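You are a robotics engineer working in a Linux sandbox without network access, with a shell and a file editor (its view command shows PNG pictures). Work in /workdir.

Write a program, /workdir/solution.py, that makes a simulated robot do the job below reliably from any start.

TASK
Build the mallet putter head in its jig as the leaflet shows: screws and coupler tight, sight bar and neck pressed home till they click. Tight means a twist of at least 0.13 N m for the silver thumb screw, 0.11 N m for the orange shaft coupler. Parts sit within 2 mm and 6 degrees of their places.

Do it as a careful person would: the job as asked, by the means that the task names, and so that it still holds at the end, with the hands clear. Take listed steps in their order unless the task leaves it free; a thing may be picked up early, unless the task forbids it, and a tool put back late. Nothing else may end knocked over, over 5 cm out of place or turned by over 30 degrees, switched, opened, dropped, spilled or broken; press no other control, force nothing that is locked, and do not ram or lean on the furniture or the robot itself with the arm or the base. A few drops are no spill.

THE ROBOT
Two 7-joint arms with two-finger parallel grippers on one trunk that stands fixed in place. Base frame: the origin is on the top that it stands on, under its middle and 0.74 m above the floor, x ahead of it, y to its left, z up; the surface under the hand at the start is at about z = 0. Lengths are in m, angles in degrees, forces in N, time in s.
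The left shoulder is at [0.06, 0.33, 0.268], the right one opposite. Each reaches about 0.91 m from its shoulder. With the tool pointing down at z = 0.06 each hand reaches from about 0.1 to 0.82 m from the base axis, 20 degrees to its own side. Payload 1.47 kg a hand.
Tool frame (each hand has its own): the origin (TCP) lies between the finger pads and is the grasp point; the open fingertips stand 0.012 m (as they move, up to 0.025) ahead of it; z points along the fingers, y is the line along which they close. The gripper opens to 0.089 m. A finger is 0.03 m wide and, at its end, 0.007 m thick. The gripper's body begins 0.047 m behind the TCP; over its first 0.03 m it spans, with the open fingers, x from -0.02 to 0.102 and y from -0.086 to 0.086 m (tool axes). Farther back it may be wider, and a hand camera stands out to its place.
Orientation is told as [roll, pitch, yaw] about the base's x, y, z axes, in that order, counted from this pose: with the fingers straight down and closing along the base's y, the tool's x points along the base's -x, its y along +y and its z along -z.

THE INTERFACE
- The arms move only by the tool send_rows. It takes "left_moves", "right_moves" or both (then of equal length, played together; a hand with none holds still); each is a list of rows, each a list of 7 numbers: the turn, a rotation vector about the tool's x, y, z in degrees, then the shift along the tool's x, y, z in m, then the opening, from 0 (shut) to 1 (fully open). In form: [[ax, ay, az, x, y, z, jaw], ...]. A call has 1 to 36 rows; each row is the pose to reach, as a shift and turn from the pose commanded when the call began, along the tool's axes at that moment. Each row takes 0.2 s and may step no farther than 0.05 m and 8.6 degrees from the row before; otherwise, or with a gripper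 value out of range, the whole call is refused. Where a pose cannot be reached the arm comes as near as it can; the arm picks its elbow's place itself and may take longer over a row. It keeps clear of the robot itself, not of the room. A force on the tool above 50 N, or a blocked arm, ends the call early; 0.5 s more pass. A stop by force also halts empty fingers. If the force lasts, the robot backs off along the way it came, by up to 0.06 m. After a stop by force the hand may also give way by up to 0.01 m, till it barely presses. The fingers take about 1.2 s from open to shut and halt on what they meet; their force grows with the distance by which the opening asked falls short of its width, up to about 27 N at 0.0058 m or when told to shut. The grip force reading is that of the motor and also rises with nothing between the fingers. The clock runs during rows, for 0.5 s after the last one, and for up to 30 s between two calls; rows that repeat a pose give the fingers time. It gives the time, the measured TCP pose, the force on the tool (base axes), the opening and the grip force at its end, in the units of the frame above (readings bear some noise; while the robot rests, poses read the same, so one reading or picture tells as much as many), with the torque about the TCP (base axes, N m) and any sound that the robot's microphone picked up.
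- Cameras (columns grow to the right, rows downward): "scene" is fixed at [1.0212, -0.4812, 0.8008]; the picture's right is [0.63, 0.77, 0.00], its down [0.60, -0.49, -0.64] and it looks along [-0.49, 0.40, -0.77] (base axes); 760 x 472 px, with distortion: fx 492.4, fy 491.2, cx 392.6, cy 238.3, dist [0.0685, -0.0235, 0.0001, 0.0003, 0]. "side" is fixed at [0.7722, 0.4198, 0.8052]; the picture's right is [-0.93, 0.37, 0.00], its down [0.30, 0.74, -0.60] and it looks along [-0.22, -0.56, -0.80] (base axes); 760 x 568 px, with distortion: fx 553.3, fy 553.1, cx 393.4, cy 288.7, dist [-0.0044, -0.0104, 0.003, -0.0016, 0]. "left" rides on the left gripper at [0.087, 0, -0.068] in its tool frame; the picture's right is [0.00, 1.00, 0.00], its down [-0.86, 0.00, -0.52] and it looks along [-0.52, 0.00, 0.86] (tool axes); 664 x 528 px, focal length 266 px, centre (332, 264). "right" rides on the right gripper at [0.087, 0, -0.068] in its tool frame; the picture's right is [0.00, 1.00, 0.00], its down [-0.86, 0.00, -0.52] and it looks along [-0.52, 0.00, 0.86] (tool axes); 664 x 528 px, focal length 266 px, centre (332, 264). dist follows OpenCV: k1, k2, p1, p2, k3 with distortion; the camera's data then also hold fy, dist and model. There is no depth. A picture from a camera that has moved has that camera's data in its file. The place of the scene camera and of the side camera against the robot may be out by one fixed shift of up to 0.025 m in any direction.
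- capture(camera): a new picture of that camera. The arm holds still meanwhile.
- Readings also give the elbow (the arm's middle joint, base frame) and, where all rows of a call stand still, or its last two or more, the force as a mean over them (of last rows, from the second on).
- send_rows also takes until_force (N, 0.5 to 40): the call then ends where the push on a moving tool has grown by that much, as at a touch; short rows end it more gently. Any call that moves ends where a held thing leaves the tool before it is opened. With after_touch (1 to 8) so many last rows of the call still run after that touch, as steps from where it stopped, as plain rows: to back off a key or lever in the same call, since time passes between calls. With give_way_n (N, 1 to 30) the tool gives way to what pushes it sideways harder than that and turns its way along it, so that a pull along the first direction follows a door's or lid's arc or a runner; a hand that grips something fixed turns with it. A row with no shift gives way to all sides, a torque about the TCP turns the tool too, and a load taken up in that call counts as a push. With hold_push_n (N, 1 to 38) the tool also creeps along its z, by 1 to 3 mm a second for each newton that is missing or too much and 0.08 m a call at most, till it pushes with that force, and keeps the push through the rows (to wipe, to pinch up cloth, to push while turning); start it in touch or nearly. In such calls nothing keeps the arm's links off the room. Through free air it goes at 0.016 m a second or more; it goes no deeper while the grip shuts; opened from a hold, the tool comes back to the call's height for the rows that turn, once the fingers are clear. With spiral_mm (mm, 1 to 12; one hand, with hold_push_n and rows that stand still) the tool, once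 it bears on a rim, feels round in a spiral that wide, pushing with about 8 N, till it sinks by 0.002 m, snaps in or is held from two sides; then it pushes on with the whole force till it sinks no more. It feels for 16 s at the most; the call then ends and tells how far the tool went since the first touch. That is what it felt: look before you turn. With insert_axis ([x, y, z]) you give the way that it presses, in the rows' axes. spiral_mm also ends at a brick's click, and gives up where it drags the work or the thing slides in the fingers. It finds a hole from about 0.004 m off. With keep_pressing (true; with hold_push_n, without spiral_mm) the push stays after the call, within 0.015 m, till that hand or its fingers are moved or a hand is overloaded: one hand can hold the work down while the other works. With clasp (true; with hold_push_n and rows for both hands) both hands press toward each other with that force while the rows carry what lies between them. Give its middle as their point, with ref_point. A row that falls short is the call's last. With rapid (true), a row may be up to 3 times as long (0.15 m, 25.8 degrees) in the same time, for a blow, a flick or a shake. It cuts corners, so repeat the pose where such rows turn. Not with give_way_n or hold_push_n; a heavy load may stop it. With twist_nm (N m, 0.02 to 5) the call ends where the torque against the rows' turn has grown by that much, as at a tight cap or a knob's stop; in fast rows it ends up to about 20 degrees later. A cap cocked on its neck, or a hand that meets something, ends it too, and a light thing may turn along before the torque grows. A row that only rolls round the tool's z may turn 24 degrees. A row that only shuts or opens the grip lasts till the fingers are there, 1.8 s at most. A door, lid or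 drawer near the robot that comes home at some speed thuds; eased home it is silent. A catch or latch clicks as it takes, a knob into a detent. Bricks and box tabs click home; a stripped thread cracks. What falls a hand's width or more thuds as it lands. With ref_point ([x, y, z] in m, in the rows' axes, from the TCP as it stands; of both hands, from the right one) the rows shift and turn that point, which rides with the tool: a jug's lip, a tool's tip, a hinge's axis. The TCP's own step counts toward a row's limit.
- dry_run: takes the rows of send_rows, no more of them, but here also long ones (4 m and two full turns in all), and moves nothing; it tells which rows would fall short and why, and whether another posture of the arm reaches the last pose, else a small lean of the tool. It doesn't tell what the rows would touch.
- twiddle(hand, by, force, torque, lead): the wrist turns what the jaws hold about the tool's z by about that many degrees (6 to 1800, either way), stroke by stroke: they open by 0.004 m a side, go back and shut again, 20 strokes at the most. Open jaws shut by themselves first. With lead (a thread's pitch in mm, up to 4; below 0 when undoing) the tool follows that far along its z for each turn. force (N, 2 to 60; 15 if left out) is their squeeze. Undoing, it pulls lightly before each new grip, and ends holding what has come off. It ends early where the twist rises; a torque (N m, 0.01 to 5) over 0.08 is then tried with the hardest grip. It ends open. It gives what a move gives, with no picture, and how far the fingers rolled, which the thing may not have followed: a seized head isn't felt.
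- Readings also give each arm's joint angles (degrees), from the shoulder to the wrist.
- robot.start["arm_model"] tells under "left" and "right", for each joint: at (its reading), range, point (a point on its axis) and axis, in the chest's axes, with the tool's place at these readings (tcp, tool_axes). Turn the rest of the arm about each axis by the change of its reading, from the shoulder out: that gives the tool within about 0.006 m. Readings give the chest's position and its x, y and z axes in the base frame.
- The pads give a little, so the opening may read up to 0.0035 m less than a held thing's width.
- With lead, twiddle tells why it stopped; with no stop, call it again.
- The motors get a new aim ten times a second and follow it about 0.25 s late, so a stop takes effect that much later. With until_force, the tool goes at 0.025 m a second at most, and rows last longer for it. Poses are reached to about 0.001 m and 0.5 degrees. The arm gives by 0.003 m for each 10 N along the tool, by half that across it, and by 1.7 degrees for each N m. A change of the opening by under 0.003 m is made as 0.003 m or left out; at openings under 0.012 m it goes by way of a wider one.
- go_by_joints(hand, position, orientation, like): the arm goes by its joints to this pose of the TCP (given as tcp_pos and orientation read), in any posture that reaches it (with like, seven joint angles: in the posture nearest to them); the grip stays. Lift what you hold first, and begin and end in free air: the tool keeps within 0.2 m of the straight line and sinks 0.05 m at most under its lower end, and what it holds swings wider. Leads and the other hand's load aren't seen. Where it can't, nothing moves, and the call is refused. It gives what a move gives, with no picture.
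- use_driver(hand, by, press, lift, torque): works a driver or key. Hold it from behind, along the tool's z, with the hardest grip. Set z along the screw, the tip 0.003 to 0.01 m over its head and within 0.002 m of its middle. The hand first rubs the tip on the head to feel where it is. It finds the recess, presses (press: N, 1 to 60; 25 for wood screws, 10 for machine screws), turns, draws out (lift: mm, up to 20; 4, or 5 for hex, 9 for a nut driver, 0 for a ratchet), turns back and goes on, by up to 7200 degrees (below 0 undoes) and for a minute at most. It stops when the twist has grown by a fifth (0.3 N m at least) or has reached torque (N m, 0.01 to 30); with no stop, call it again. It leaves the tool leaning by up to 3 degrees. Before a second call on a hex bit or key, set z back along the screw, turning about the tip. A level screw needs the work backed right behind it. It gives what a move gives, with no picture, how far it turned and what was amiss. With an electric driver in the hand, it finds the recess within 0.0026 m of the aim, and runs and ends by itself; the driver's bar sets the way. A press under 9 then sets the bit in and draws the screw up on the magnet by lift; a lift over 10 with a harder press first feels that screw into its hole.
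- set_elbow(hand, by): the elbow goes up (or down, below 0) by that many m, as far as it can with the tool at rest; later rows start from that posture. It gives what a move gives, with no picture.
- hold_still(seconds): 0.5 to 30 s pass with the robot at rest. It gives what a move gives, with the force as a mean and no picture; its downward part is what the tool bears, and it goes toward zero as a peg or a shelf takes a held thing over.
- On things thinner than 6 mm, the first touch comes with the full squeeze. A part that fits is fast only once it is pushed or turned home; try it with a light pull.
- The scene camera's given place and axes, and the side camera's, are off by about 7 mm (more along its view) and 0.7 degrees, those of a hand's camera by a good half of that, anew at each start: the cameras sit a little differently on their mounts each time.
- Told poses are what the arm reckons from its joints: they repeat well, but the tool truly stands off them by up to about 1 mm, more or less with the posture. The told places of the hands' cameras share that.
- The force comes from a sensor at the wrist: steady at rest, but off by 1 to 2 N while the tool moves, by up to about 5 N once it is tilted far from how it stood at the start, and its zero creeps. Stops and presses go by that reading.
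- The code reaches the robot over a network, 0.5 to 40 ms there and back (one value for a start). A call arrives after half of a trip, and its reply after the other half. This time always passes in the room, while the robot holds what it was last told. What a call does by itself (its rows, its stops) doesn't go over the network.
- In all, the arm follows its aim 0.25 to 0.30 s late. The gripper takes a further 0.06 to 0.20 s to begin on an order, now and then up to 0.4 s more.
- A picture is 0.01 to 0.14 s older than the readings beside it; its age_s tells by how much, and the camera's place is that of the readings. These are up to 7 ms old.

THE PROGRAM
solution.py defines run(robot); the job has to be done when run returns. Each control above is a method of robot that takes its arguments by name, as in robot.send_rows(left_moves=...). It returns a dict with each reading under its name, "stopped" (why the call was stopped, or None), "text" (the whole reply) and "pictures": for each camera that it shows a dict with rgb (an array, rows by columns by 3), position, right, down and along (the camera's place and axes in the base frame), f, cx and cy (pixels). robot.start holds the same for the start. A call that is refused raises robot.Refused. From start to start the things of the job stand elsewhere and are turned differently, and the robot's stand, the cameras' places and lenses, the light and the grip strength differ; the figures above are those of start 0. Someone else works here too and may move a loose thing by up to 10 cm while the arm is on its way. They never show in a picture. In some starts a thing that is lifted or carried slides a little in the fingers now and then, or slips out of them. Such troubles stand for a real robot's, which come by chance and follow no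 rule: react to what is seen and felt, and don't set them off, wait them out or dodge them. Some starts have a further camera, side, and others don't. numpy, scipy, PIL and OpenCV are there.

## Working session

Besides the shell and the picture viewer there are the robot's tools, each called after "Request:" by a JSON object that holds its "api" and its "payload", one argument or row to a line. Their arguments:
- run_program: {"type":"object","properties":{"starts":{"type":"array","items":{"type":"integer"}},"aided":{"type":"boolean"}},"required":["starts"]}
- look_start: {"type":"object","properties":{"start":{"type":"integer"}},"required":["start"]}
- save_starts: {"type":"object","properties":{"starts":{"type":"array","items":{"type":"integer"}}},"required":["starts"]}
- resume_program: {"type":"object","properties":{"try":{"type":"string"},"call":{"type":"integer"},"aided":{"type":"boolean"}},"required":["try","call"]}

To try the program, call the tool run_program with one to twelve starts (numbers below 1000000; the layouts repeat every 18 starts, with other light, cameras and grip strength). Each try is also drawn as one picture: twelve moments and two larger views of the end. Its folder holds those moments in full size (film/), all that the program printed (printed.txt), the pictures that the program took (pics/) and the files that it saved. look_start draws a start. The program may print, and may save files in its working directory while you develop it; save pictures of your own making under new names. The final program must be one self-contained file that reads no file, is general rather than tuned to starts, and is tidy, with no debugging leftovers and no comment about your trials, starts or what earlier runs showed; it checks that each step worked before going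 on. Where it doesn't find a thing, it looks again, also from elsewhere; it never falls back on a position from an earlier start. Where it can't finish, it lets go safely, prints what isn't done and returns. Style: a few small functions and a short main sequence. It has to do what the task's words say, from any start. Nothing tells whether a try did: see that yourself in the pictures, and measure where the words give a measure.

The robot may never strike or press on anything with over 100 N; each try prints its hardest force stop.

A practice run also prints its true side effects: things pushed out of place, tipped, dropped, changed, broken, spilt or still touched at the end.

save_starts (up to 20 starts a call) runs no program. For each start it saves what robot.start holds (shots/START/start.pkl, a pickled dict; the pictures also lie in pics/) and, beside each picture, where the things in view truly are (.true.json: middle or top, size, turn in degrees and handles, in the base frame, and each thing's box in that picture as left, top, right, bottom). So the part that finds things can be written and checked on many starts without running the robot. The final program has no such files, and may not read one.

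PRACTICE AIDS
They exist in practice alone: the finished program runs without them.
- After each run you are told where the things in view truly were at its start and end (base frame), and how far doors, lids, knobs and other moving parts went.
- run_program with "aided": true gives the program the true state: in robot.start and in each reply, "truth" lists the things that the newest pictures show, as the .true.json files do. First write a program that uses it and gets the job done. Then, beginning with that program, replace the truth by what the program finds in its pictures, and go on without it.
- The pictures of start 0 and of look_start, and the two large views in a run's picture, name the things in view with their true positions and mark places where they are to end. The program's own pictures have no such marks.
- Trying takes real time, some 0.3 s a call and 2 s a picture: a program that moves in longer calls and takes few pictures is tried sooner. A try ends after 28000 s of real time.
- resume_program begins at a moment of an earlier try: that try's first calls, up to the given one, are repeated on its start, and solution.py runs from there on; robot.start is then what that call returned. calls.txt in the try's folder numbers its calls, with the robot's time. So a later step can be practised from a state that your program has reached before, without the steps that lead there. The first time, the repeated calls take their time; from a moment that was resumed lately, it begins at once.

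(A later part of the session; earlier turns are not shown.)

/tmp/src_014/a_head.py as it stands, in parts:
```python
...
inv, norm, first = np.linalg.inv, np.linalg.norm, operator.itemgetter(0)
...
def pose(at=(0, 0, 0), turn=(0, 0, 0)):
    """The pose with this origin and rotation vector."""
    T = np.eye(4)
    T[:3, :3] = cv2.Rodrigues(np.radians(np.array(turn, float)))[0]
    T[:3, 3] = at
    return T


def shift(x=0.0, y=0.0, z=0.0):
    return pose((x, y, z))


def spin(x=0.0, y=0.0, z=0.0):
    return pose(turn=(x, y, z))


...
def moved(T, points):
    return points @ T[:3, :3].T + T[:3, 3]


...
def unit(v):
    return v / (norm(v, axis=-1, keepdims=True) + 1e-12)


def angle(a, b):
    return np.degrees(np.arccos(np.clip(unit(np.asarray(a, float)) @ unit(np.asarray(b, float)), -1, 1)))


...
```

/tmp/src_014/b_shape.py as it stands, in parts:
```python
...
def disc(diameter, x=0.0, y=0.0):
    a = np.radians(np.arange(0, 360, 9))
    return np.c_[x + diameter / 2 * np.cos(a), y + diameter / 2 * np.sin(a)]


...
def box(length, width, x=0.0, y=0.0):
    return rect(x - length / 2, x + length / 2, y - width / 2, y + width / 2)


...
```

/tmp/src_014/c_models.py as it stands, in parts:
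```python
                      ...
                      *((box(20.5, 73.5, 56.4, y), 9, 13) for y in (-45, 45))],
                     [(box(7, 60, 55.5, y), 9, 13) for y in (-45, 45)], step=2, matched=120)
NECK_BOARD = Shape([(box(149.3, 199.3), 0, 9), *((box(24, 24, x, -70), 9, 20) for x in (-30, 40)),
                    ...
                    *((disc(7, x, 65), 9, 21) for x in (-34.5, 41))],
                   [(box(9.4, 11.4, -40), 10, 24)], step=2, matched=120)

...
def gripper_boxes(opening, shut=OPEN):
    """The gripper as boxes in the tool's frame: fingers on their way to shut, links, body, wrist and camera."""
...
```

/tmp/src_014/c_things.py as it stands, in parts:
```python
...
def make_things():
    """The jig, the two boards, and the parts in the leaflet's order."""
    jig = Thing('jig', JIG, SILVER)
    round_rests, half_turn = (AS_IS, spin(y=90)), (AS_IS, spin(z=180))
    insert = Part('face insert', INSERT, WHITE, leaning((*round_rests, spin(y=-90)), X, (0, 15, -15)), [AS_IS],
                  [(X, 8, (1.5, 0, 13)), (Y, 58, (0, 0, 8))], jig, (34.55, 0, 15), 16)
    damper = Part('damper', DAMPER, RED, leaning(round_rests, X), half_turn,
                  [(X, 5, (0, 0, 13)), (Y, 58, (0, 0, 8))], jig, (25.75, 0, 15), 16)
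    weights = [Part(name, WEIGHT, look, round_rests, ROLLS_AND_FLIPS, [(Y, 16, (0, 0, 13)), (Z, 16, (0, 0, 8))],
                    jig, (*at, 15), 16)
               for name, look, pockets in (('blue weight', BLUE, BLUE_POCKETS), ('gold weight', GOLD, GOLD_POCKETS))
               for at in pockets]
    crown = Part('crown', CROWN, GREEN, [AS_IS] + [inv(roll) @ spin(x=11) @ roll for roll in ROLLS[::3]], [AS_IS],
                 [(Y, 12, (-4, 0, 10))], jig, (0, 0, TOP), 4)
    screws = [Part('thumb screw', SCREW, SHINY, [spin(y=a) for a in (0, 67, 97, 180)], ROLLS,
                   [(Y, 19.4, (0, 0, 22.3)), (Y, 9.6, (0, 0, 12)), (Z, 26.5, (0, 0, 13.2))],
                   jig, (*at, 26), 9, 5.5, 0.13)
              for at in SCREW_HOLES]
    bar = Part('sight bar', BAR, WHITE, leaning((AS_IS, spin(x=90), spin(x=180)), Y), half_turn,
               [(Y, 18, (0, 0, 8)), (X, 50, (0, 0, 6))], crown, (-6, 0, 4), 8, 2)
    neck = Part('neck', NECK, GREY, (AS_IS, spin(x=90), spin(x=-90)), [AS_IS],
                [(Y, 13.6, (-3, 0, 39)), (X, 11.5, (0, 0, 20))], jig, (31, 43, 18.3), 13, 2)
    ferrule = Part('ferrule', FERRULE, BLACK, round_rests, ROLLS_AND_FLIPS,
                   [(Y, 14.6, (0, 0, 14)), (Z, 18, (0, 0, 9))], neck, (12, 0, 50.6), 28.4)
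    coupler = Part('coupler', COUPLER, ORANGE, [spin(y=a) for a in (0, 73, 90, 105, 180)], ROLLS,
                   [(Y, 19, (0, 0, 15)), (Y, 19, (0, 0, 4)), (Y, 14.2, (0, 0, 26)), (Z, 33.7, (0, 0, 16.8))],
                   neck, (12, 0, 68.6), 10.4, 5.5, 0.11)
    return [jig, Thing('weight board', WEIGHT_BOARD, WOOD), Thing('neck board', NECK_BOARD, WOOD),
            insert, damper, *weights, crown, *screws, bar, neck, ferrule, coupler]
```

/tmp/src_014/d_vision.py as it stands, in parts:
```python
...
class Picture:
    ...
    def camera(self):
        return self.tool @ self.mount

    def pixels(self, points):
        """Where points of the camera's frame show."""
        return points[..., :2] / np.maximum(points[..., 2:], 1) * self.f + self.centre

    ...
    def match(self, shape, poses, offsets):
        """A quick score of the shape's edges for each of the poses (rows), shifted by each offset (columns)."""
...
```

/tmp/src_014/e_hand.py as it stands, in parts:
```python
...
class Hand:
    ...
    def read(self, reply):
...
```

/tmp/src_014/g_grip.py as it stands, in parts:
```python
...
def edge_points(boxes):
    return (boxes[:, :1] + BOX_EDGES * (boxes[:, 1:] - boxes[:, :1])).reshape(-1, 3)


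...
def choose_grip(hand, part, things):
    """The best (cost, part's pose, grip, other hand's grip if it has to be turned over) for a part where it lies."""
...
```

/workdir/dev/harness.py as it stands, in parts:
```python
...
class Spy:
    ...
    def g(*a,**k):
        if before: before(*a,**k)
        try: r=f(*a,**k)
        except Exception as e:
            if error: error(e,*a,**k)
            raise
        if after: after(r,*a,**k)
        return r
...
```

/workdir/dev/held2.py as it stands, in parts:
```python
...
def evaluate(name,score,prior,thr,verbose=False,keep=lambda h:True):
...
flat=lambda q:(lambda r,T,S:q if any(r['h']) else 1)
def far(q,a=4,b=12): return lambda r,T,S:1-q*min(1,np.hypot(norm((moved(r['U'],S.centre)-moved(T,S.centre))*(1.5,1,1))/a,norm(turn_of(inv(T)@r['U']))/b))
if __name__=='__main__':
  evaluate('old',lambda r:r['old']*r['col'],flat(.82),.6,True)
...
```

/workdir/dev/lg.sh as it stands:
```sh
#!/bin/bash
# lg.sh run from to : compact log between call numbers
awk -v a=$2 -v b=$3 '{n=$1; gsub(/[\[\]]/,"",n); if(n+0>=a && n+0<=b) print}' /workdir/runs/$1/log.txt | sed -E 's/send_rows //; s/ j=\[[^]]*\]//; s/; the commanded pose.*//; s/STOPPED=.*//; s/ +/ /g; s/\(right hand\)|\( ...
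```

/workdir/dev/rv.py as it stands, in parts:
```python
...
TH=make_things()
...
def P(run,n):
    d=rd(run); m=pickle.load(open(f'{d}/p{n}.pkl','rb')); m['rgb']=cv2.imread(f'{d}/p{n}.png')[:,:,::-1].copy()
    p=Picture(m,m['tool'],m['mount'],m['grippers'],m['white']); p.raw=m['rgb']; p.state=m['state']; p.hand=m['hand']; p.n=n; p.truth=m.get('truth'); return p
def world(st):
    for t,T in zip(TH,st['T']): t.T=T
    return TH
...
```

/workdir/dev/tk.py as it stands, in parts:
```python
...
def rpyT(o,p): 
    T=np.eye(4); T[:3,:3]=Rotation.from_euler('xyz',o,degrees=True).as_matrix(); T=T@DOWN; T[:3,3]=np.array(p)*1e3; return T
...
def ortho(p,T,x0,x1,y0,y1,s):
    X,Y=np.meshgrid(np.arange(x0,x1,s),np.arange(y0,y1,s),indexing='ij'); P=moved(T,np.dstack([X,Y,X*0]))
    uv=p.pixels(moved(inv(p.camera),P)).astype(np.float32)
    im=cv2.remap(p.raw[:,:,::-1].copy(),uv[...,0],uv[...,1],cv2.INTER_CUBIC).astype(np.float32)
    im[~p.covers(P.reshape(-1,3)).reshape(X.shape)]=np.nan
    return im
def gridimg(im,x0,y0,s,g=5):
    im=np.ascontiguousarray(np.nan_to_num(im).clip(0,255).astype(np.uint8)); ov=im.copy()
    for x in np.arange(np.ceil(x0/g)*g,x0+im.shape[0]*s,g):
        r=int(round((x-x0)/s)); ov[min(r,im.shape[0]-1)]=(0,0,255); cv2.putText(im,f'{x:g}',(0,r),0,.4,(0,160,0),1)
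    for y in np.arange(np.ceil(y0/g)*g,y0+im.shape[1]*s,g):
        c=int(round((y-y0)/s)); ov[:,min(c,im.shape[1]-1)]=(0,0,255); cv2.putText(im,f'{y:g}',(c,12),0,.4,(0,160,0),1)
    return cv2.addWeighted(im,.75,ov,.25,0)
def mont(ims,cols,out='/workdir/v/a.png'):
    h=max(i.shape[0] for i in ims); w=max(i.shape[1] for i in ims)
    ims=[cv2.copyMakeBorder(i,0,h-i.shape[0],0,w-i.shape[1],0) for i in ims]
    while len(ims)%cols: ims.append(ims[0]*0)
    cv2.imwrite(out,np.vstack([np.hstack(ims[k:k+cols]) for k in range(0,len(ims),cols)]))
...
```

```bash
cd /workdir; grep -h spiral_mm runs/01[234]_*/log.txt | sed -E 's/ p=.*j=\[[^]]*\]//; s/\{.*\}//' | cut -c1-330 | head -30; cat > /tmp/a.py <<'E'
__name__='x'
exec(open('/workdir/dev/held2.py').read())
base,cst=.3,6
E_=lambda r:(r['f']@(r['w']**2+base))/((r['w']**2+base).sum()+cst)
evaluate('w',E_,far(.2),.2,True)
evaluate('w col',lambda r:E_(r)*r['col'],far(.2),.0,True)
evaluate('w along',lambda r:(r['f']@(r['a']**2+base))/((r['a']**2+base).sum()+cst),far(.2),.0,True)
evaluate('w along',lambda r:(r['f']@(r['a']+.2))/((r['a']+.2).sum()+cst),far(.2),.0,True)
evaluate('w along flat',lambda r:(r['f']@(r['a']+.2))/((r['a']+.2).sum()+cst),flat(.82),.0,True)
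E
timeout 500 python3 /tmp/a.py
```

```text
  77 t=125.5 send_rows r  the right tool went since the first touch: [-0.0013, -0.0001, -0.0088] stopped in row 8 (right hand): it sank and bears again, or is held from two sides; the commanded pose is now the measured one 
  429 t=1163.8 send_rows r  the right tool went since the first touch: [0.0005, 0.001, 0.002] 
  465 t=1233.9 send_rows r  the right tool went since the first touch: [-0.0021, 0.0047, 0.0018] stopped in row 8 (right hand): the held thing left the tool; the commanded pose is now the measured one 
  500 t=1323.3 send_rows r  the right tool went since the first touch: [-0.0002, -0.0003, 0.001] 
  536 t=1413.2 send_rows r  the right tool went since the first touch: [0.0001, -0.0014, 0.0016] 
  245 t=386.1 send_rows l  the left tool went since the first touch: [-0.003, 0.0014, 0.0005] 
  153 t=249.0 send_rows r  the right tool went since the first touch: [-0.0013, -0.0025, 0.0002] 
  183 t=284.0 send_rows r  the right tool went since the first touch: [-0.0003, 0.0001, -0.0074] stopped in row 8 (right hand): it sank and bears again, or is held from two sides; the commanded pose is now the measured one 
  259 t=381.3 send_rows l  the left tool went since the first touch: [-0.0002, -0.0008, -0.0007] 
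  77 t=142.3 send_rows r  the right tool went since the first touch: [-0.0017, 0.0006, -0.0001] 
  107 t=181.4 send_rows r  the right tool went since the first touch: [-0.0005, -0.0003, -0.0079] stopped in row 8 (right hand): it sank and bears again, or is held from two sides; the commanded pose is now the measured one 
  574 t=1717.4 send_rows l  the left tool went since the first touch: [-0.0016, 0.0016, 0.0002] stopped in row 8 (left hand): it sank and bears again, or is held from two sides; the commanded pose is now the measured one 
  495 t=1094.7 send_rows l  the left tool went since the first touch: [-0.0009, 0.0008, -0.0068] stopped in row 8 (left hand): it sank and bears again, or is held from two sides; the commanded pose is now the measured one 
  476 t=1085.8 send_rows l  the left tool went since the first touch: [-0.004, 0.0005, -0.0016] 
  77 t=119.0 send_rows r  the right tool went since the first touch: [-0.0017, -0.0043, -0.0082] stopped in row 8 (right hand): it sank and bears again, or is held from two sides; the commanded pose is now the measured one 
  165 t=240.4 send_rows r  the right tool went since the first touch: [-0.0018, -0.0028, 0.0003] 
  195 t=276.2 send_rows r  the right tool went since the first touch: [-0.0006, -0.0003, -0.0064] stopped in row 8 (right hand): it sank and bears again, or is held from two sides; the commanded pose is now the measured one 
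  537 t=1095.3 send_rows l  the left tool went since the first touch: [0.0002, 0.0003, -0.0067] stopped in row 8 (left hand): it sank and bears again, or is held from two sides; the commanded pose is now the measured one 
  77 t=117.3 send_rows r  the right tool went since the first touch: [-0.0009, -0.0014, 0.0003] stopped in row 8 (right hand): it sank and bears again, or is held from two sides; the commanded pose is now the measured one 
  467 t=965.8 send_rows r  the right tool went since the first touch: [-0.0004, 0.0031, -0.0008] 
  165 t=244.7 send_rows r  the right tool went since the first touch: [-0.0016, -0.0017, -0.0002] 
  195 t=289.9 send_rows r  the right tool went since the first touch: [-0.0004, 0.0, -0.0078] stopped in row 8 (right hand): it sank and bears again, or is held from two sides; the commanded pose is now the measured one 
  164 t=223.0 send_rows r  the right tool went since the first touch: [-0.0027, -0.0024, 0.0003] 
  252 t=337.4 send_rows r  the right tool went since the first touch: [-0.0016, -0.0022, -0.001] 
  297 t=409.1 send_rows r  the right tool went since the first touch: [-0.0008, -0.0016, 0.0001] stopped in row 8 (right hand): it sank and bears again, or is held from two sides; the commanded pose is now the measured one 
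  436 t=990.5 send_rows r  the right tool went since the first touch: [0.0004, -0.0017, -0.0008] 
  447 t=1020.5 send_rows r  the right tool went since the first touch: [-0.0001, -0.001, -0.0003] 
  458 t=1050.7 send_rows r  the right tool went since the first touch: [-0.0005, -0.0006, -0.0003] 
  541 t=1175.6 send_rows l  the left tool went since the first touch: [-0.001, -0.0005, -0.0175] stopped in row 8 (left hand): it sank and bears again, or is held from two sides; the commanded pose is now the measured one 
  95 t=156.4 send_rows l  the left tool went since the first touch: [-0.0022, 0.0007, 0.0003] stopped in row 8 (left hand): it sank and bears again, or is held from two sides; the commanded pose is now the measured one 
    012_start3 121 damper  0.43 [ 2.89 -0.2  -0.25] 14
    014_start35 200 damper real 0.42 [ 4.28 -0.52 -0.76] 1
w 168 [ 2 39 45 41] {('damper', 1): 6, ('damper', 2): 11, ('damper', 3): 7, ('ferrule', 1): 8, ('ferrule', 2): 6, ('ferrule', 3): 6, ('insert', 1): 5, ('insert', 2): 7, ('insert', 3): 4, ('neck', 1): 6, ('neck', 2): 8, ('neck', 3): 3, ('screw', 2): 3, ('screw', 3): 9, ('weight', 1): 11, ('weight', 2): 9, ('weight', 3): 11}
    012_start0 74 face insert  0.25 [-3.3   0.37  2.12] 14
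    012_start3 590 neck  0.08 [-2.91 -0.2   5.86] 18
    012_start9 599 neck  0.08 [3.6  0.02 6.59] 1
    014_start20 473 neck  0.08 [-2.4  -0.24  6.16] 12
    014_start25 455 neck  0.07 [-0.31  0.05  5.73] 16
    014_start31 146 face insert  0.14 [-3.44  0.37  2.34] 15
    014_start31 623 neck  0.09 [-2.04 -0.55  6.34] 16
    014_start35 527 neck  0.08 [-2.79  0.16  5.69] 2
    012_start12 74 face insert  0.14 [-3.51  0.14 -0.68] 14
    012_start12 727 neck  0.09 [-2.79 -0.14  5.68] 1
    012_start3 121 damper  0.38 [ 2.89 -0.2  -0.25] 14
    014_start12 514 neck  0.08 [ 0.23 -0.16  6.3 ] 2
    014_start28 442 neck  0.12 [-2.09 -0.44  6.88] 16
    014_start34 517 neck  0.09 [-2.77  0.02  3.56] 12
    014_start35 200 damper real 0.40 [ 4.35 -0.75  2.65] 12
w col 168 [15 47 49 55] {('bar', 3): 5, ('damper', 1): 5, ('damper', 2): 12, ('damper', 3): 9, ('ferrule', 1): 8, ('ferrule', 2): 3, ('ferrule', 3): 5, ('insert', 0): 3, ('insert', 1): 10, ('insert', 2): 11, ('insert', 3): 5, ('neck', 0): 10, ('neck', 1): 6, ('neck', 2): 10, ('neck', 3): 10, ('screw', 1): 5, ('screw', 2): 3, ('screw', 3): 10, ('weight', 1): 12, ('weight', 2): 9, ('weight', 3): 11}
    012_start0 74 face insert  0.42 [-2.1   0.3   1.28] 1
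    012_start3 121 damper  0.43 [ 2.89 -0.2  -0.25] 14
    014_start35 200 damper real 0.42 [ 4.28 -0.52 -0.76] 1
w along 168 [ 3 42 41 42] {('damper', 1): 6, ('damper', 2): 11, ('damper', 3): 7, ('ferrule', 1): 9, ('ferrule', 2): 6, ('ferrule', 3): 6, ('insert', 1): 5, ('insert', 2): 7, ('insert', 3): 4, ('neck', 1): 6, ('neck', 2): 7, ('neck', 3): 4, ('screw', 2): 3, ('screw', 3): 9, ('weight', 1): 12, ('weight', 2): 6, ('weight', 3): 11}
    012_start0 74 face insert  0.40 [-2.1   0.3   1.28] 1
    012_start3 121 damper  0.41 [ 2.89 -0.2  -0.25] 14
w along 168 [ 2 40 44 42] {('damper', 1): 5, ('damper', 2): 11, ('damper', 3): 7, ('ferrule', 1): 8, ('ferrule', 2): 6, ('ferrule', 3): 5, ('insert', 1): 6, ('insert', 2): 7, ('insert', 3): 4, ('neck', 1): 5, ('neck', 2): 8, ('neck', 3): 5, ('screw', 1): 3, ('screw', 3): 9, ('weight', 1): 11, ('weight', 2): 9, ('weight', 3): 11}
    012_start3 121 damper  0.42 [ 2.89 -0.2  -0.25] 14
w along flat 168 [ 1 47 49 43] {('damper', 1): 7, ('damper', 2): 11, ('damper', 3): 7, ('ferrule', 1): 9, ('ferrule', 2): 7, ('ferrule', 3): 5, ('insert', 1): 8, ('insert', 2): 8, ('insert', 3): 4, ('neck', 1): 6, ('neck', 2): 8, ('neck', 3): 5, ('screw', 1): 3, ('screw', 2): 3, ('screw', 3): 10, ('weight', 1): 11, ('weight', 2): 11, ('weight', 3): 11}
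```

```bash
cd /workdir; for s in 12 20 25 26 28 31 32 34 35; do grep -B3 spiral_mm runs/014_start$s/log.txt | grep -v '^--' | grep -E 'tool \[|until_force|spiral' | sed -E 's/ M=.*j=\[[^]]*\]//; s/\{.*\}//; s/send_rows//; s/the (right|left) tool went since the first touch//; s/stopped in row . \((left|right) hand\): (...).*/\2/; s/ +/ /g' | paste - - - | sed "s/^/$s /"| cut -c1-300; done; echo; for s in 20 28 31; do grep -A1 '\] tool \[' runs/014_start$s/log.txt | grep -v '^--' | sed -E 's/ M=.*//; s/\{.*\}//; s/send_rows//; s/ o=\[[^]]*\]//; s/ +/ /g' | paste - - ; done
```

```text
12 [493] tool [524.3 40.3 64.7] short 0	 494 t=1091.7 l p=[524.4 39.3 72.9] o=[ 0. 0.2 178.5] F=[-0.6 0.6 0.5] the	 495 t=1094.7 l p=[523.8 40.1 66.1] o=[ 0.2 0.6 178.2] F=[-0.6 0.7 1.1] : [-0.0009, 0.0008, -0.0068] it 
20 [474] tool [554.1 132.8 77.9] short 0	 475 t=1068.0 l p=[554.5 132.8 89.1] o=[ -0.3 0. 179.7] F=[ 0.2 -0.3 -0.6] the	 476 t=1085.8 l p=[550.9 133.2 77. ] o=[ 0.6 1.3 -178.8] F=[ 7.4 -2. 5.6] : [-0.004, 0.0005, -0.0016] 
26 [75] tool [565.8 39.5 48.5] short 9	 76 t=113.8 r p=[565.7 39.9 64.4] o=[ -0.1 -0.1 -90. ] F=[-0.2 -0.3 0.9] the	 77 t=119.0 r p=[565.1 36.6 55.9] o=[ 0.2 0. -89.8] F=[0.2 0.1 1.5] : [-0.0017, -0.0043, -0.0082] it 
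26 [163] tool [498.4 57.3 48.9] short 9	 164 t=222.7 r p=[498.4 57.6 63.3] o=[ -0.1 0. -135.2] F=[-0.2 -0.2 0. ] the	 165 t=240.4 r p=[497.1 55.3 56.4] o=[ -0.1 1.3 -136. ] F=[4.7 5.7 4. ] : [-0.0018, -0.0028, 0.0003] 
26 [193] tool [545.3 0.4 50.1] short 8	 194 t=273.9 r p=[544.9 0.6 63.4] o=[ 0.1 -3.6 -179.9] F=[-1. 0. 0.2] the	 195 t=276.2 r p=[544.3 0.4 56.9] o=[ 0.3 -3.2 -180. ] F=[-1. -0.4 0.9] : [-0.0006, -0.0003, -0.0064] it 
26 [535] tool [523.6 40.5 63.8] short 0	 536 t=1093.0 l p=[523.5 40. 71.6] o=[ -0.1 -0.1 179. ] F=[0.8 1.1 0. ] the	 537 t=1095.3 l p=[523.9 40. 64.8] o=[ -0.1 0.1 179. ] F=[-0.1 0.6 0.1] : [0.0002, 0.0003, -0.0067] it 
28 [75] tool [566.1 -59.6 49. ] short 8	 76 t=108.9 r p=[566.7 -60.5 64.3] o=[ 0.1 0.1 -90. ] F=[-0.1 0.4 -0.3] the	 77 t=117.3 r p=[565.9 -60.8 56.7] o=[ 0.9 0.8 -88.5] F=[0.2 0.5 0.7] : [-0.0009, -0.0014, 0.0003] it 
28 [465] tool [573.9 -17.2 104.1] short 0	 466 t=947.7 r p=[574.1 -16.9 121.6] o=[ -0.4 -0.2 179.6] F=[-0.4 0.8 -0.7] the	 467 t=965.8 r p=[573.9 -13.8 103.6] o=[ 0.1 0. 179.3] F=[-2.6 -5.3 8.3] : [-0.0004, 0.0031, -0.0008] 
32 [163] tool [566. -8.1 48.6] short 10	 164 t=227.2 r p=[566.1 -8.5 63.5] o=[ 0.1 6. 90. ] F=[ 0.3 -0.1 -0.2] the	 165 t=244.7 r p=[565.3 -9.3 56.9] o=[-0.5 5.2 90.6] F=[2.6 3.5 8.9] : [-0.0016, -0.0017, -0.0002] 
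32 [193] tool [555.8 -10.2 48.6] short 9	 194 t=286.7 r p=[555.5 -10.5 63.3] o=[ 0. 0.2 90. ] F=[-0.1 -0.4 -0.5] the	 195 t=289.9 r p=[556.6 -9.3 55.9] o=[ 0.3 0. 90.2] F=[-0.7 -1. 0.3] : [-0.0004, 0.0, -0.0078] it 
34 [162] tool [497.6 4.8 48.3] short 11	 163 t=205.5 r p=[498.1 5. 63.7] o=[ -0.1 6. -134.9] F=[0.2 0.4 0. ] the	 164 t=223.0 r p=[495.5 3.2 57.7] o=[ 0.1 7.7 -136.7] F=[4.6 3.9 6.3] : [-0.0027, -0.0024, 0.0003] 
34 [250] tool [526.2 -10.3 61.4] short 0	 251 t=320.1 r p=[526.3 -9.6 64.3] o=[ 0.1 -0.2 -179.7] F=[-0.3 -0.3 -0.4] the	 252 t=337.4 r p=[525.3 -11.8 60. ] o=[ -0.4 0.3 -179.4] F=[6.4 5.2 7.3] : [-0.0016, -0.0022, -0.001] 
34 [295] tool [517.7 -44.6 69.4] short 0	 296 t=401.7 r p=[517.9 -44.6 78.5] o=[ -0.2 -0.1 -150. ] F=[-0.5 0.3 -0.5] the	 297 t=409.1 r p=[517.7 -46.1 75. ] o=[ -0.6 1.4 -149.6] F=[ 0.7 1.6 -0.5] : [-0.0008, -0.0016, 0.0001] it 
34 [434] tool [525.1 -10.7 63.6] short 0	 435 t=973.4 r p=[524.9 -11.2 71.5] o=[ 0.1 0. -179.5] F=[-0.8 0.6 -0.9] the	 436 t=990.5 r p=[526.3 -12.2 70.8] o=[ -0.3 0.1 179.9] F=[0.3 3.1 6.5] : [0.0004, -0.0017, -0.0008] 
34 [445] tool [524.9 -10.1 63.6] short 0	 446 t=1003.4 r p=[524.6 -9.2 70.8] o=[ -0.3 0. -179.3] F=[-0.8 0.3 -1. ] the	 447 t=1020.5 r p=[525.9 -9.5 70.5] o=[ -0.6 0. 180. ] F=[-2.1 0.8 8.7] : [-0.0001, -0.001, -0.0003] 
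34 [456] tool [524.8 -10.3 63.6] short 0	 457 t=1033.5 r p=[525.3 -9.9 70.4] o=[ 0. 0. -179.2] F=[-1.1 0.2 -0.8] the	 458 t=1050.7 r p=[525.4 -10.2 70.1] o=[ -0.3 0.2 -178.7] F=[-0.7 2. 6.6] : [-0.0005, -0.0006, -0.0003] 
34 [539] tool [573.3 33.7 103.9] short 0	 540 t=1172.1 l p=[574.4 33.8 121.4] o=[ 0.1 0.1 179.6] F=[0. 0. 0.8] the	 541 t=1175.6 l p=[574. 33.1 103.9] o=[ -0.1 -0.1 179.7] F=[-1.3 1. 1.4] : [-0.001, -0.0005, -0.0175] it 
35 [93] tool [515.9 40.3 49. ] short 9	 94 t=150.0 l p=[515.5 41.2 62.9] o=[ -0.1 0. -89.7] F=[ 0.1 -0.3 -0.1] the	 95 t=156.4 l p=[514.8 41.1 56.2] o=[ 0.9 -0.8 -89.9] F=[ 0.3 -1.1 1. ] : [-0.0022, 0.0007, 0.0003] it 
35 [201] tool [505. 26.8 47.4] short 13	 202 t=317.0 l p=[504.8 26.8 63.4] o=[ -0.1 -12. 90.2] F=[ 0.5 -0.4 0.7] the	 203 t=334.1 l p=[503.6 22.6 58.5] o=[ -1.1 -11.3 91.1] F=[16.6 -0.7 3. ] : [-0.002, -0.004, -0.0046] 
35 [278] tool [448.3 56.9 48.8] short 9	 279 t=439.9 l p=[448.3 56.8 63. ] o=[ -0.1 0. -135. ] F=[ 0.9 -0.2 -0.2] the	 280 t=457.4 l p=[447.9 55.9 56.3] o=[ 0.1 0.5 -132.2] F=[7.5 7.1 7.7] : [-0.0015, -0.0004, 0.0] 
35 [338] tool [492.6 78.6 48.8] short 9	 339 t=526.8 r p=[492.2 78.2 64.9] o=[ 0.2 -0.2 180. ] F=[-0.2 0.2 0.5] the	 340 t=533.0 r p=[490.6 79.2 56.5] o=[ 0. -0.1 180. ] F=[-0.3 -0.2 1.3] : [-0.0028, -0.0002, -0.0085] it 

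[75] tool [565.9 89.2 48.6] short 9	 76 t=112.7 r p=[566.2 89.2 57.4] F=[-0.2 -0.1 0. ]
[105] tool [555.4 90.3 48.5] short 9	 106 t=151.4 l p=[555.5 90.4 57.2] F=[0.3 0.1 0.3]
[135] tool [499.2 72.3 48.8] short 9	 136 t=189.9 r p=[498.9 72.1 57.6] F=[-0.1 0. -0.2]
[164] tool [495.4 102.9 48.9] short 9	 165 t=223.2 r p=[495.5 102.2 57.5] F=[ 0.1 0.6 -0.4]
[193] tool [541.9 49.6 48.7] short 9	 194 t=256.6 r p=[542.2 49.6 57.7] F=[-0.1 -0.1 -0.5]
[222] tool [542.3 129.4 48.7] short 9	 223 t=288.6 r p=[542.3 129.5 57.4] F=[-0.2 -0.2 -0.7]
[251] tool [526. 89.5 61.3] short 0	 252 t=319.4 r p=[525.8 89.2 60.8] F=[-0.4 -0.1 -1. ]
[333] tool [517. 54.5 69. ] short 0	 334 t=472.0 r p=[517.7 54.9 74.8] F=[ 0.6 0.7 -0.1]
[408] tool [516.6 124.2 69. ] short 0	 409 t=787.4 r p=[516.8 124.6 74.2] F=[-0.4 0.2 0.4]
[453] tool [524.7 89. 63.7] short 0	 454 t=1042.0 l p=[525.6 88.8 65.1] F=[-0.7 -0.2 2.4]
[474] tool [554.1 132.8 77.9] short 0	 475 t=1068.0 l p=[554.5 132.8 89.1] F=[ 0.2 -0.3 -0.6]
[496] tool [571.7 133.2 103.6] short 0	 497 t=1113.1 l p=[571.8 132.9 104.5] F=[ 0.2 -0.5 1.3]
[552] tool [571.8 133.2 122.5] short 0	 553 t=1191.7 r p=[571.8 133.3 125.8] F=[-0.7 -0.3 0. ]
[75] tool [566.1 -59.6 49. ] short 8	 76 t=108.9 r p=[566.7 -60.5 64.3] F=[-0.1 0.4 -0.3]
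[105] tool [555.9 -60.2 51.7] short 6	 106 t=159.6 r p=[555.9 -60.2 57.8] F=[0.2 0.5 0.1]
[134] tool [499.1 -77. 48.6] short 9	 135 t=193.4 r p=[499.1 -77.2 57.6] F=[-0.3 0.3 -0.5]
[163] tool [499.1 -42.9 49.1] short 9	 164 t=226.4 r p=[498.7 -43. 57.4] F=[-0.1 0.6 -0.2]
[192] tool [542.3 -99.9 49.1] short 9	 193 t=259.6 r p=[541.6 -99.7 57.7] F=[ 0.7 0.1 -0.5]
[221] tool [541.3 -19.7 48.8] short 9	 222 t=291.7 r p=[541.1 -19.9 57.5] F=[-0.2 0.5 -0.5]
[250] tool [526.2 -59.7 61.6] short 0	 251 t=326.3 r p=[526.3 -59.8 61.7] F=[-0.5 0.3 -0.6]
[308] tool [517.1 -94.9 69.2] short 0	 309 t=418.3 r p=[517.3 -95.4 74.3] F=[0. 0.5 0.6]
[372] tool [517.2 -24.5 68.8] short 0	 373 t=664.5 r p=[517.4 -24.3 72.9] F=[-0.2 0.7 0.6]
[421] tool [524.6 -59.6 63.5] short 0	 422 t=885.6 r p=[524.5 -60. 65.3] F=[0. 1.4 0.1]
[443] tool [553.2 -16.8 79. ] short 0	 444 t=916.2 l p=[553.1 -16.6 79.5] F=[-0.4 0.4 -0.9]
[465] tool [573.9 -17.2 104.1] short 0	 466 t=947.7 r p=[574.1 -16.9 121.6] F=[-0.4 0.8 -0.7]
[509] tool [572.1 -15.9 122.9] short 0	 510 t=1034.2 r p=[572.5 -16. 126.8] F=[-0.4 1.3 0.6]
[147] tool [566.4 90.2 48.2] short 9	 148 t=225.9 r p=[566.8 90.7 56.8] F=[ 0. -0.5 -0.3]
[176] tool [556. 89.5 48.6] short 9	 177 t=260.3 r p=[556.2 89.2 58. ] F=[ 0.3 -0.9 -0.1]
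[205] tool [499.1 73.2 48.9] short 9	 206 t=293.6 r p=[498.6 73.1 58.1] F=[-0.1 -0.8 -0.1]
[234] tool [499.1 106.6 48.7] short 9	 235 t=325.6 r p=[499.2 106.7 57.4] F=[-0.3 -0.8 0. ]
[263] tool [533.8 49.8 48.4] short 9	 264 t=365.4 r p=[533.5 49.5 56.5] F=[-0.2 -0.9 -0.4]
[314] tool [542.2 129.7 49.4] short 8	 315 t=423.9 r p=[542.2 129.4 57.2] F=[ 0.1 -0.9 -0.1]
[344] tool [527.1 89.8 62.4] short 0	 345 t=461.9 l p=[526.9 89.2 62.4] F=[-0.2 -0.8 -0.1]
[482] tool [517.5 55. 69.2] short 0	 483 t=672.0 r p=[518.3 55.6 73.8] F=[ 0.7 -0.5 0.7]
[558] tool [517.3 125.1 68.8] short 0	 559 t=972.8 r p=[517.4 125.1 73.3] F=[ 0.3 -1.3 0.6]
[603] tool [524. 89.8 64.1] short 0	 604 t=1221.7 l p=[524.2 89.8 65.5] F=[-0.6 -0.9 0.5]
[624] tool [553.1 132.8 77.8] short 0	 625 t=1248.2 l p=[553. 133.4 77.6] F=[-0.5 -1.2 -0.5]
[645] tool [564.8 132.6 104.4] short 0	 646 t=1278.6 l p=[564.8 132.5 105.2] F=[-0.4 -0.9 0.3]
[727] tool [573.7 132.8 122.6] short 0	 728 t=1418.6 r p=[574. 132.9 126.6] F=[ 0.7 -1.1 0.1]
```

```bash
cd /workdir; cat > /tmp/a.py <<'E'
exec(open('/workdir/dev/rv.py').read())
ims=[]
L=pose((296,94,0),(0,0,11))
for R,n in (('014_start32',6),('014_start32',33),('014_start32',20)):
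    p=P(R,n); im=p.raw[:,:,::-1].copy()
    for x,z,col in ((96,0,(0,0,255)),(-96,0,(255,0,0)),(0,265,(0,255,0)),(-50,265,(255,0,255)),(-96,265,(0,255,255))):
        for y in range(-210,211,10):
            u=p.pixels(moved(inv(p.camera)@L,np.array([x,y,z],float))); 
            if abs(u).max()<2000: cv2.circle(im,tuple(np.int32(u)),2,col,-1)
    ims.append(im)
p=P('014_start28',47); W=world(P('014_start28',60).state); B=W[2].T
best=[]
for n in range(45,58,2):
    p=P('014_start28',n); best.append((norm(p.camera[:2,3]-moved(B,np.array([0,-70,0.]))[:2]),n))
p=P('014_start28',min(best)[1]); ims.append(gridimg(ortho(p,B@shift(z=20),-60,72,-110,-10,.25),-60,-110,.25,10))
mont(ims,2)
E
timeout 500 python3 /tmp/a.py
```

```text
(no output)
```

View /workdir/v/a.png

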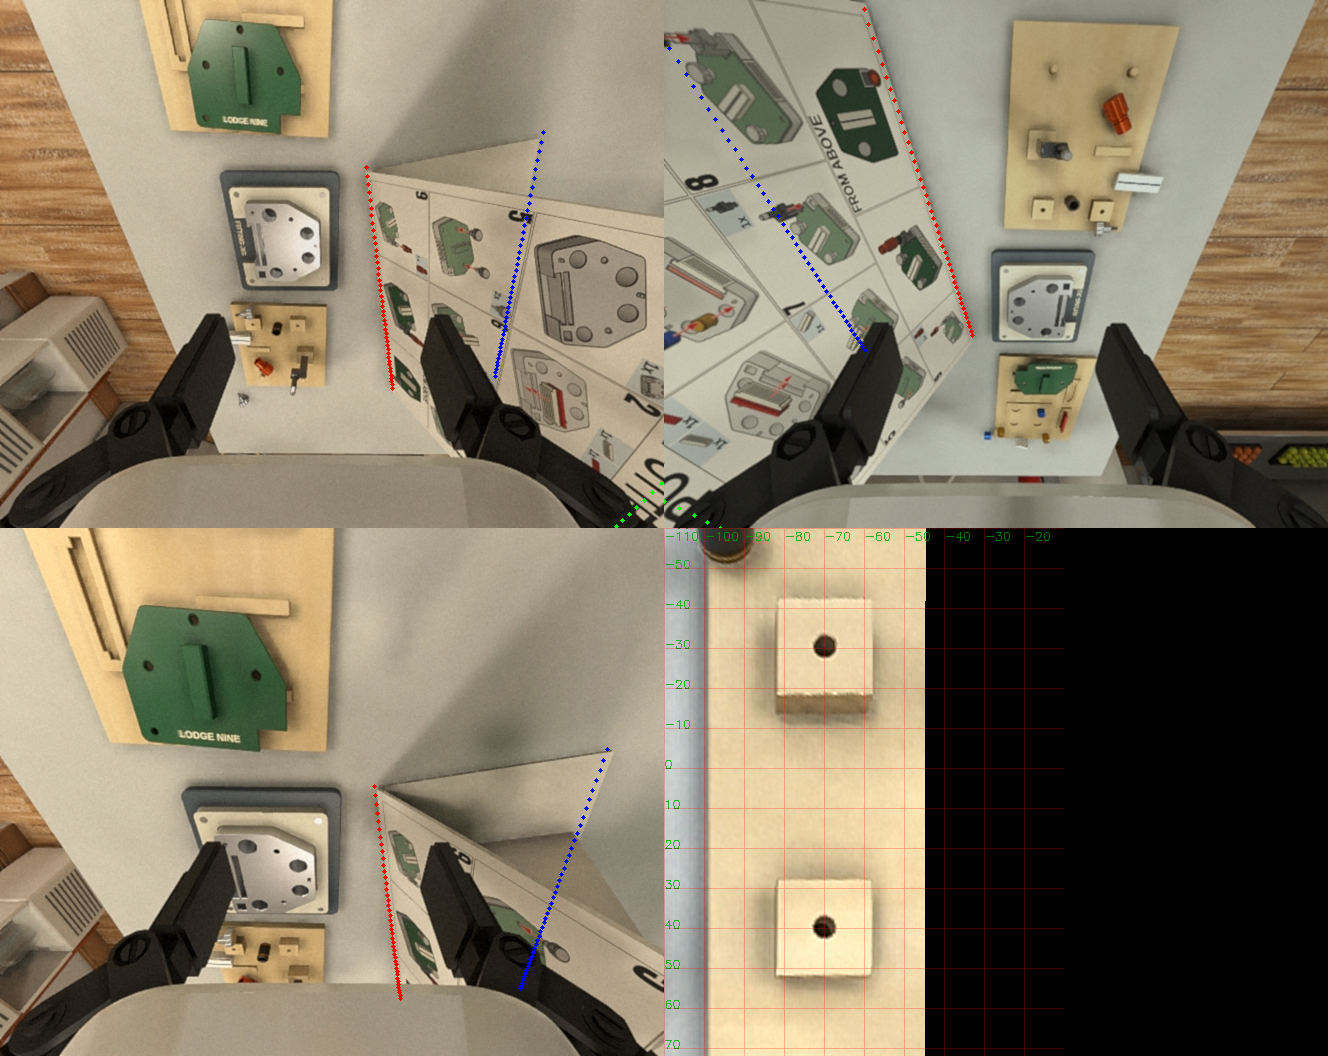

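```bash
cd /workdir; cat > dev/leaf.py <<'E'
exec(open('/workdir/dev/rv.py').read())
LEAF={0:(245,-21,103),1:(260,-8,81),2:(241,73,91),3:(261,69,100),4:(247,101,87),5:(226,20,99),6:(246,108,88),7:(258,196,92),8:(260,154,79),9:(189,20,87),10:(239,-116,90),11:(248,39,90),12:(243,59,79),13:(260,-25,98),14:(296,94,101),15:(265,-16,88),16:(252,-29,85),17:(199,2,90)}
def clearance(T,w,lay,top):
    x,y,a=LEAF[lay]; q=moved(inv(pose((x,y,0),(0,0,a-90)))@T,edge_points(gripper_boxes(round(w))))
    A,B=np.array([96.,0]),np.array([top,265.]); d=B-A; u=q[:,[0,2]]-A; t=np.clip(u@d/(d@d),0,1); e=u-t[:,None]*d
    side=np.sign(e@[d[1],-d[0]]); dist=norm(e,axis=1); dy=np.maximum(abs(q[:,1])-210,0)
    return np.where((side<0)&(t<1)&(dy==0),-dist,np.hypot(np.where((side<0)&(t<1),0,dist),dy)).min()
if __name__=='__main__':
    p=P('014_start32',6); L=pose((296,94,0),(0,0,11))
    for top in (0,-30,-60,-90):
        u=p.pixels(moved(inv(p.camera)@L,np.array([[96+(top-96)*k,-210,265*k] for k in np.linspace(0,.8,50)]))); print(top,np.interp(660,u[:,0],u[:,1]))
    for d in sorted(glob.glob(f'/workdir/runs/{sys.argv[1]}_*')):
        lay=int(d.split('start')[1])%18; out=[]
        for l in open(d+'/log.txt'):
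            m=re.match(r'\s+(\d+) t=.* p=\[(.*?)\] o=\[(.*?)\].* w=(\S+)/',l)
            if m: T=rpyT(np.array(m[3].split(),float),np.array(m[2].split(),float)/1e3); out.append((round(clearance(T,float(m[4]),lay,float(sys.argv[2]))),int(m[1])))
        print(d[-11:],lay,sorted(out)[:6])
E
timeout 500 python3 dev/leaf.py 014 -30
```

```text
0 232.24962241553035
-30 222.52963861362446
-60 204.9262575890321
-90 191.57905500600754
014_start12 12 [(3, 416), (18, 316), (21, 564), (56, 377), (67, 418), (68, 193)]
014_start20 2 [(58, 264), (58, 289), (70, 89), (70, 91), (70, 480), (73, 160)]
014_start22 4 [(102, 46), (103, 144), (111, 148), (112, 50), (112, 92), (112, 129)]
014_start25 7 [(1, 261), (33, 461), (47, 463), (49, 268), (50, 269), (53, 267)]
014_start26 8 [(2, 614), (4, 334), (14, 348), (17, 628), (31, 642), (46, 600)]
014_start28 10 [(25, 236), (41, 389), (65, 120), (66, 118), (74, 241), (74, 242)]
014_start31 13 [(5, 247), (32, 220), (43, 328), (51, 218), (55, 330), (67, 199)]
014_start32 14 [(0, 234), (5, 244), (30, 19), (30, 75), (30, 270), (41, 38)]
014_start34 16 [(17, 236), (48, 327), (56, 148), (58, 158), (58, 241), (60, 242)]
014_start35 17 [(50, 324), (52, 535), (57, 533), (63, 322), (67, 352), (68, 274)]
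```

```bash
cd /workdir; timeout 500 python3 dev/leaf.py 014 -40 | tail -10; for a in "12 416" "12 316" "12 564" "25 261" "26 614" "26 334" "31 247" "32 234" "32 244" "34 236" "28 236"; do set -- $a; echo "$1: $(dev/lg.sh 014_start$1 $(($2-12)) $(($2)) 200 | grep '^\[' | tail -1 | cut -c1-50) | $(dev/lg.sh 014_start$1 $2 $2 120 | grep -v '^\[' | sed -E 's/ M=.*//')"; done
```

```text
014_start12 12 [(3, 416), (22, 316), (25, 564), (61, 377), (68, 418), (70, 193)]
014_start20 2 [(59, 264), (59, 289), (71, 89), (71, 480), (72, 91), (75, 160)]
014_start22 4 [(107, 46), (108, 144), (115, 148), (116, 50), (116, 129), (117, 69)]
014_start25 7 [(5, 261), (34, 461), (48, 463), (50, 268), (51, 269), (55, 267)]
014_start26 8 [(3, 614), (6, 334), (16, 348), (17, 628), (31, 642), (47, 600)]
014_start28 10 [(26, 236), (42, 389), (67, 118), (68, 120), (77, 241), (77, 242)]
014_start31 13 [(6, 247), (35, 220), (44, 328), (54, 218), (57, 330), (70, 199)]
014_start32 14 [(3, 234), (8, 244), (35, 75), (35, 270), (36, 19), (45, 256)]
014_start34 16 [(21, 236), (51, 327), (58, 148), (59, 241), (61, 158), (61, 242)]
014_start35 17 [(52, 324), (56, 535), (59, 533), (64, 322), (68, 352), (71, 274)]
12: [415] grip thumb screw left 5.1 w9.6+8 tilt180 at[ |  416 t=786.1 l p=[368.9 309.3 68.6] o=[ 0.1 0. 174. ] F=[-0.3 0.6 0.3]
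12: [313] grip thumb screw left 8.2 w9.6+5 tilt96 at[1 |  316 t=459.2 l p=[412. 173.9 75.4] o=[ -0.3 -0.2 -123.5] F=[-0.1 0.6 -0.2]
12: [563] grip coupler left 14.9 w33.7+8 tilt90 at[21. |  564 t=1209.8 l p=[427.5 202.7 64.5] o=[ 0. 0.2 100.4] F=[0.2 0.5 0.2]
25: [260] grip crown left 0.7 w12+8 tilt0 at[-4. 0. 30 |  261 t=337.7 l p=[393.3 25.8 72.5] o=[ 0.2 0.2 107.4] F=[0. 0.2 0.5]
26: [613] grip neck left 28.0 w13.6+8 tilt90 at[-23.8  |  614 t=1212.7 l p=[362.6 438.9 67.5] o=[ -0.3 -0.1 160. ] F=[ 0.4 0.4 -0.7]
26: [333] grip thumb screw left 29.2 w19.4+8 tilt72 at |  334 t=644.0 l p=[395.4 426.8 62.4] o=[ 0.1 -0.2 143.3] F=[ 0.5 0.5 -0.7]
31: [246] grip gold weight right 2.2 w16+8 tilt0 at[ 9 |  247 t=342.0 r p=[ 411.9 -244.4 62.4] o=[-0.1 -0.1 92. ] F=[-0.1 -0.7 0. ]
32: [233] CHECKPOINT fetched blue weight t 349.9 real  |  234 t=356.0 l p=[429.3 -13.7 76.6] o=[ 0. 0.3 135.1] F=[-0.3 0.1 -0.1]
32: [240] tool [500.6 -27.7 47.8] short 10 |  244 t=367.6 l p=[447.2 -38.2 77.8] o=[ -0.1 0. 135.4] F=[-0.1 0.2 0.1]
34: [233] grip crown right 0.6 w12+8 tilt0 at[-4. 0. 3 |  236 t=301.2 r p=[ 387.2 -187.6 70.5] o=[ 0.3 0.1 -110.8] F=[-0.2 0.3 0.1]
28: [233] grip crown right 0.5 w12+8 tilt0 at[-4. 0. 3 |  236 t=306.6 r p=[ 383.3 -282.9 73.3] o=[ 0.1 -0.1 -128.4] F=[-0.3 0.3 0.3]
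```

```bash
cd /workdir; python3 - <<'E'
import re
def sub(f,a,b,n=1):
    s=open(f).read(); assert s.count(a)>=1,(f,a); open(f,'w').write(s.replace(a,b) if n==0 else s.replace(a,b,n))
sub('src/c_things.py',"[(Y, 13.6, (-3, 0, 39)), (X, 11.5, (0, 0, 20))], jig, (31, 43, 18.3), 13, 2)",
 "[(Y, 13.6, (-3, 0, 39)), (X, 11.5, (0, 0, 20)), (Y, 13.4, (0, 0, 20))], jig, (31, 43, 18.3), 13, 2)")
sub('src/c_models.py',"""                     [(box(7, 60, 55.5, y), 9, 13) for y in (-45, 45)], step=2, matched=120)""",
"""                     [*((box(9.6, 60, 56.4, y), 9, 13) for y in (-45, 45)),
                      *((disc(17.5, x, y), 9, 13.5) for x in (-45, 5) for y in (-65, -15))], step=2, matched=120)""")
sub('src/c_models.py',"""                   [(box(9.4, 11.4, -40), 10, 24)], step=2, matched=120)""",
"""                   [(box(9.4, 11.4, -40), 10, 24), *((disc(5.6, x, -70), 10, 20) for x in (-30, 40))],
                   step=2, matched=120)""")
E
cat > dev/p2.py <<'E'
# planner on all natural rests in free space
exec(open('/workdir/dev/rv.py').read())
from scipy.spatial import ConvexHull
import time
class H(Hand):
    def __init__(s,name): s.name,s.side=name,1 if name=='left' else -1; s.shoulder=np.array([60,330*s.side,268])
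def rests(S):
    com=((np.argwhere(S.cells)-1.5)*S.CELL+S.low).mean(0); h=ConvexHull(S.corners); out=[]
    for eq,tri in zip(h.equations,h.simplices):
        a,b,c=S.corners[tri]; n=eq[:3]; q=com-n*(n@com+eq[3]); w=np.linalg.lstsq(np.c_[b-a,c-a],q-a,rcond=None)[0]
        if w.min()>-.03 and w.sum()<1.03: out.append(n)
    return out
def gd(g): return g and f"w{g.width:g}+{g.opening-g.width:g} tilt{angle(g.tool[:3,2],(0,0,-1)):.0f} final={g.final}"
if __name__=='__main__':
  for k in map(int,sys.argv[1:]):
    part=TH[k]; seen=[]
    for n in rests(part.shape):
        if any(angle(s[:3,:3]@n,m)<6 for m in seen for s in part.symmetries): continue
        seen.append(n); R=pose(turn=unit(np.cross(n,-Z)+(1e-9,0,0))*angle(n,-Z)); res=collections.Counter()
        for yaw in range(0,360,45):
            T=spin(z=yaw)@R; T[:3,3]=np.array([540,300,0])-moved(T,part.shape.centre)*(1,1,0)-moved(T,part.shape.corners)[:,2].min()*Z; part.T=T
            t=time.time(); c,U,g,second=choose_grip(H('left'),part,[]); res[gd(g),second and gd(second[1])]+=1
        print(part.name,n.round(2),f'{c:.1f}',dict(res),flush=True)
E
timeout 560 dev/par.sh dev/p2.py "3 4 5 9 10" "13 12 14 15"
```

```text
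face insert [-0. -0. -1.] 0.0 {('w8+8 tilt0 final=True', None): 8}
face insert [ 1. -0. -0.] 5.2 {('w58+8 tilt90 final=False', 'w8+8 tilt0 final=True'): 8}
face insert [-1.  0.  0.] 12.2 {('w58+8 tilt90 final=False', 'w8+8 tilt0 final=True'): 8}
face insert [-0. -1. -0.] 28.0 {('w8+8 tilt90 final=False', None): 8}
face insert [ 0. -0.  1.] 4.0 {('w58+8 tilt180 final=False', 'w8+8 tilt0 final=True'): 8}
face insert [0. 1. 0.] 28.0 {('w8+8 tilt90 final=False', None): 8}
damper [-0. -0. -1.] 0.0 {('w5+8 tilt0 final=True', None): 8}
damper [ 0. -1.  0.] 28.0 {('w5+8 tilt90 final=False', None): 8}
damper [-1.  0.  0.] 12.2 {('w58+8 tilt90 final=False', 'w5+8 tilt0 final=True'): 8}
damper [0. 0. 1.] 4.0 {('w58+8 tilt180 final=False', 'w5+8 tilt0 final=True'): 8}
blue weight [ 0.85 -0.52  0.  ] 6.4 {('w16+8 tilt90 final=False', 'w16+8 tilt0 final=True'): 8}
blue weight [-0.92 -0.38 -0.  ] 7.6 {('w16+8 tilt90 final=False', 'w16+8 tilt0 final=True'): 8}
blue weight [ 0.  0. -1.] 0.0 {('w16+8 tilt0 final=True', None): 8}
crown [ 1. -0. -0.] 30.8 {('w12+8 tilt84 final=False', None): 8}
crown [-0.  0.  1.] inf {(None, None): 8}
crown [0. 1. 0.] inf {(None, None): 8}
crown [-0.53  0.85  0.  ] inf {(None, None): 8}
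crown [-1.  0.  0.] 30.8 {('w12+8 tilt84 final=False', None): 8}
crown [-0.53 -0.85  0.  ] inf {(None, None): 8}
crown [ 0.61 -0.79  0.  ] inf {(None, None): 8}
crown [ 0. -1.  0.] inf {(None, None): 8}
crown [-0.14 -0.99  0.  ] inf {(None, None): 8}
crown [-0. -0. -1.] 0.0 {('w12+8 tilt0 final=True', None): 8}
thumb screw [ 0.48 -0.79 -0.37] 29.3 {('w19.4+8 tilt72 final=False', None): 8}
thumb screw [-0.08 -1.   -0.  ] 6.3 {('w9.6+8 tilt90 final=False', 'w19.4+8 tilt0 final=True'): 8}
thumb screw [-0.  0. -1.] 0.0 {('w19.4+8 tilt0 final=True', None): 8}
thumb screw [ 0.08 -1.    0.  ] 6.3 {('w9.6+8 tilt90 final=False', 'w19.4+8 tilt0 final=True'): 8}
thumb screw [ 0. -0.  1.] 5.1 {('w9.6+8 tilt180 final=False', 'w19.4+8 tilt0 final=True'): 8}
neck [-1.  0. -0.] 5.2 {('w13.4+8 tilt90 final=False', 'w13.6+8 tilt0 final=True'): 8}
neck [ 0.94 -0.   -0.35] 12.5 {('w13.4+8 tilt90 final=False', 'w13.6+8 tilt0 final=True'): 3, ('w13.4+8 tilt84 final=False', 'w13.6+8 tilt0 final=True'): 5}
neck [-0.03  1.   -0.  ] 5.4 {('w11.5+8 tilt90 final=False', 'w13.6+8 tilt0 final=True'): 8}
neck [-0.03 -1.   -0.  ] 5.4 {('w11.5+8 tilt90 final=False', 'w13.6+8 tilt0 final=True'): 8}
sight bar [-0. -0. -1.] 0.0 {('w18+8 tilt0 final=True', None): 8}
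sight bar [ 0. -1.  0.] 4.0 {('w50+8 tilt90 final=False', 'w18+8 tilt0 final=True'): 8}
sight bar [-1.  0.  0.] 28.0 {('w18+8 tilt90 final=False', None): 8}
sight bar [0. 0. 1.] 5.2 {('w50+8 tilt180 final=False', 'w18+8 tilt0 final=True'): 8}
ferrule [-1.   -0.08 -0.  ] 7.4 {('w14.6+8 tilt90 final=False', 'w14.6+8 tilt0 final=True'): 8}
ferrule [ 0.  0. -1.] 0.0 {('w14.6+8 tilt0 final=True', None): 8}
coupler [ 0.97 -0.23  0.  ] 7.0 {('w19+8 tilt90 final=False', 'w19+8 tilt0 final=True'): 8}
coupler [ 1.   -0.08  0.  ] 7.5 {('w19+8 tilt90 final=False', 'w19+8 tilt0 final=True'): 8}
coupler [ 0.  0. -1.] 0.0 {('w19+8 tilt0 final=True', None): 8}
coupler [-0.  0.  1.] 4.0 {('w19+8 tilt180 final=False', 'w19+8 tilt0 final=True'): 8}
```

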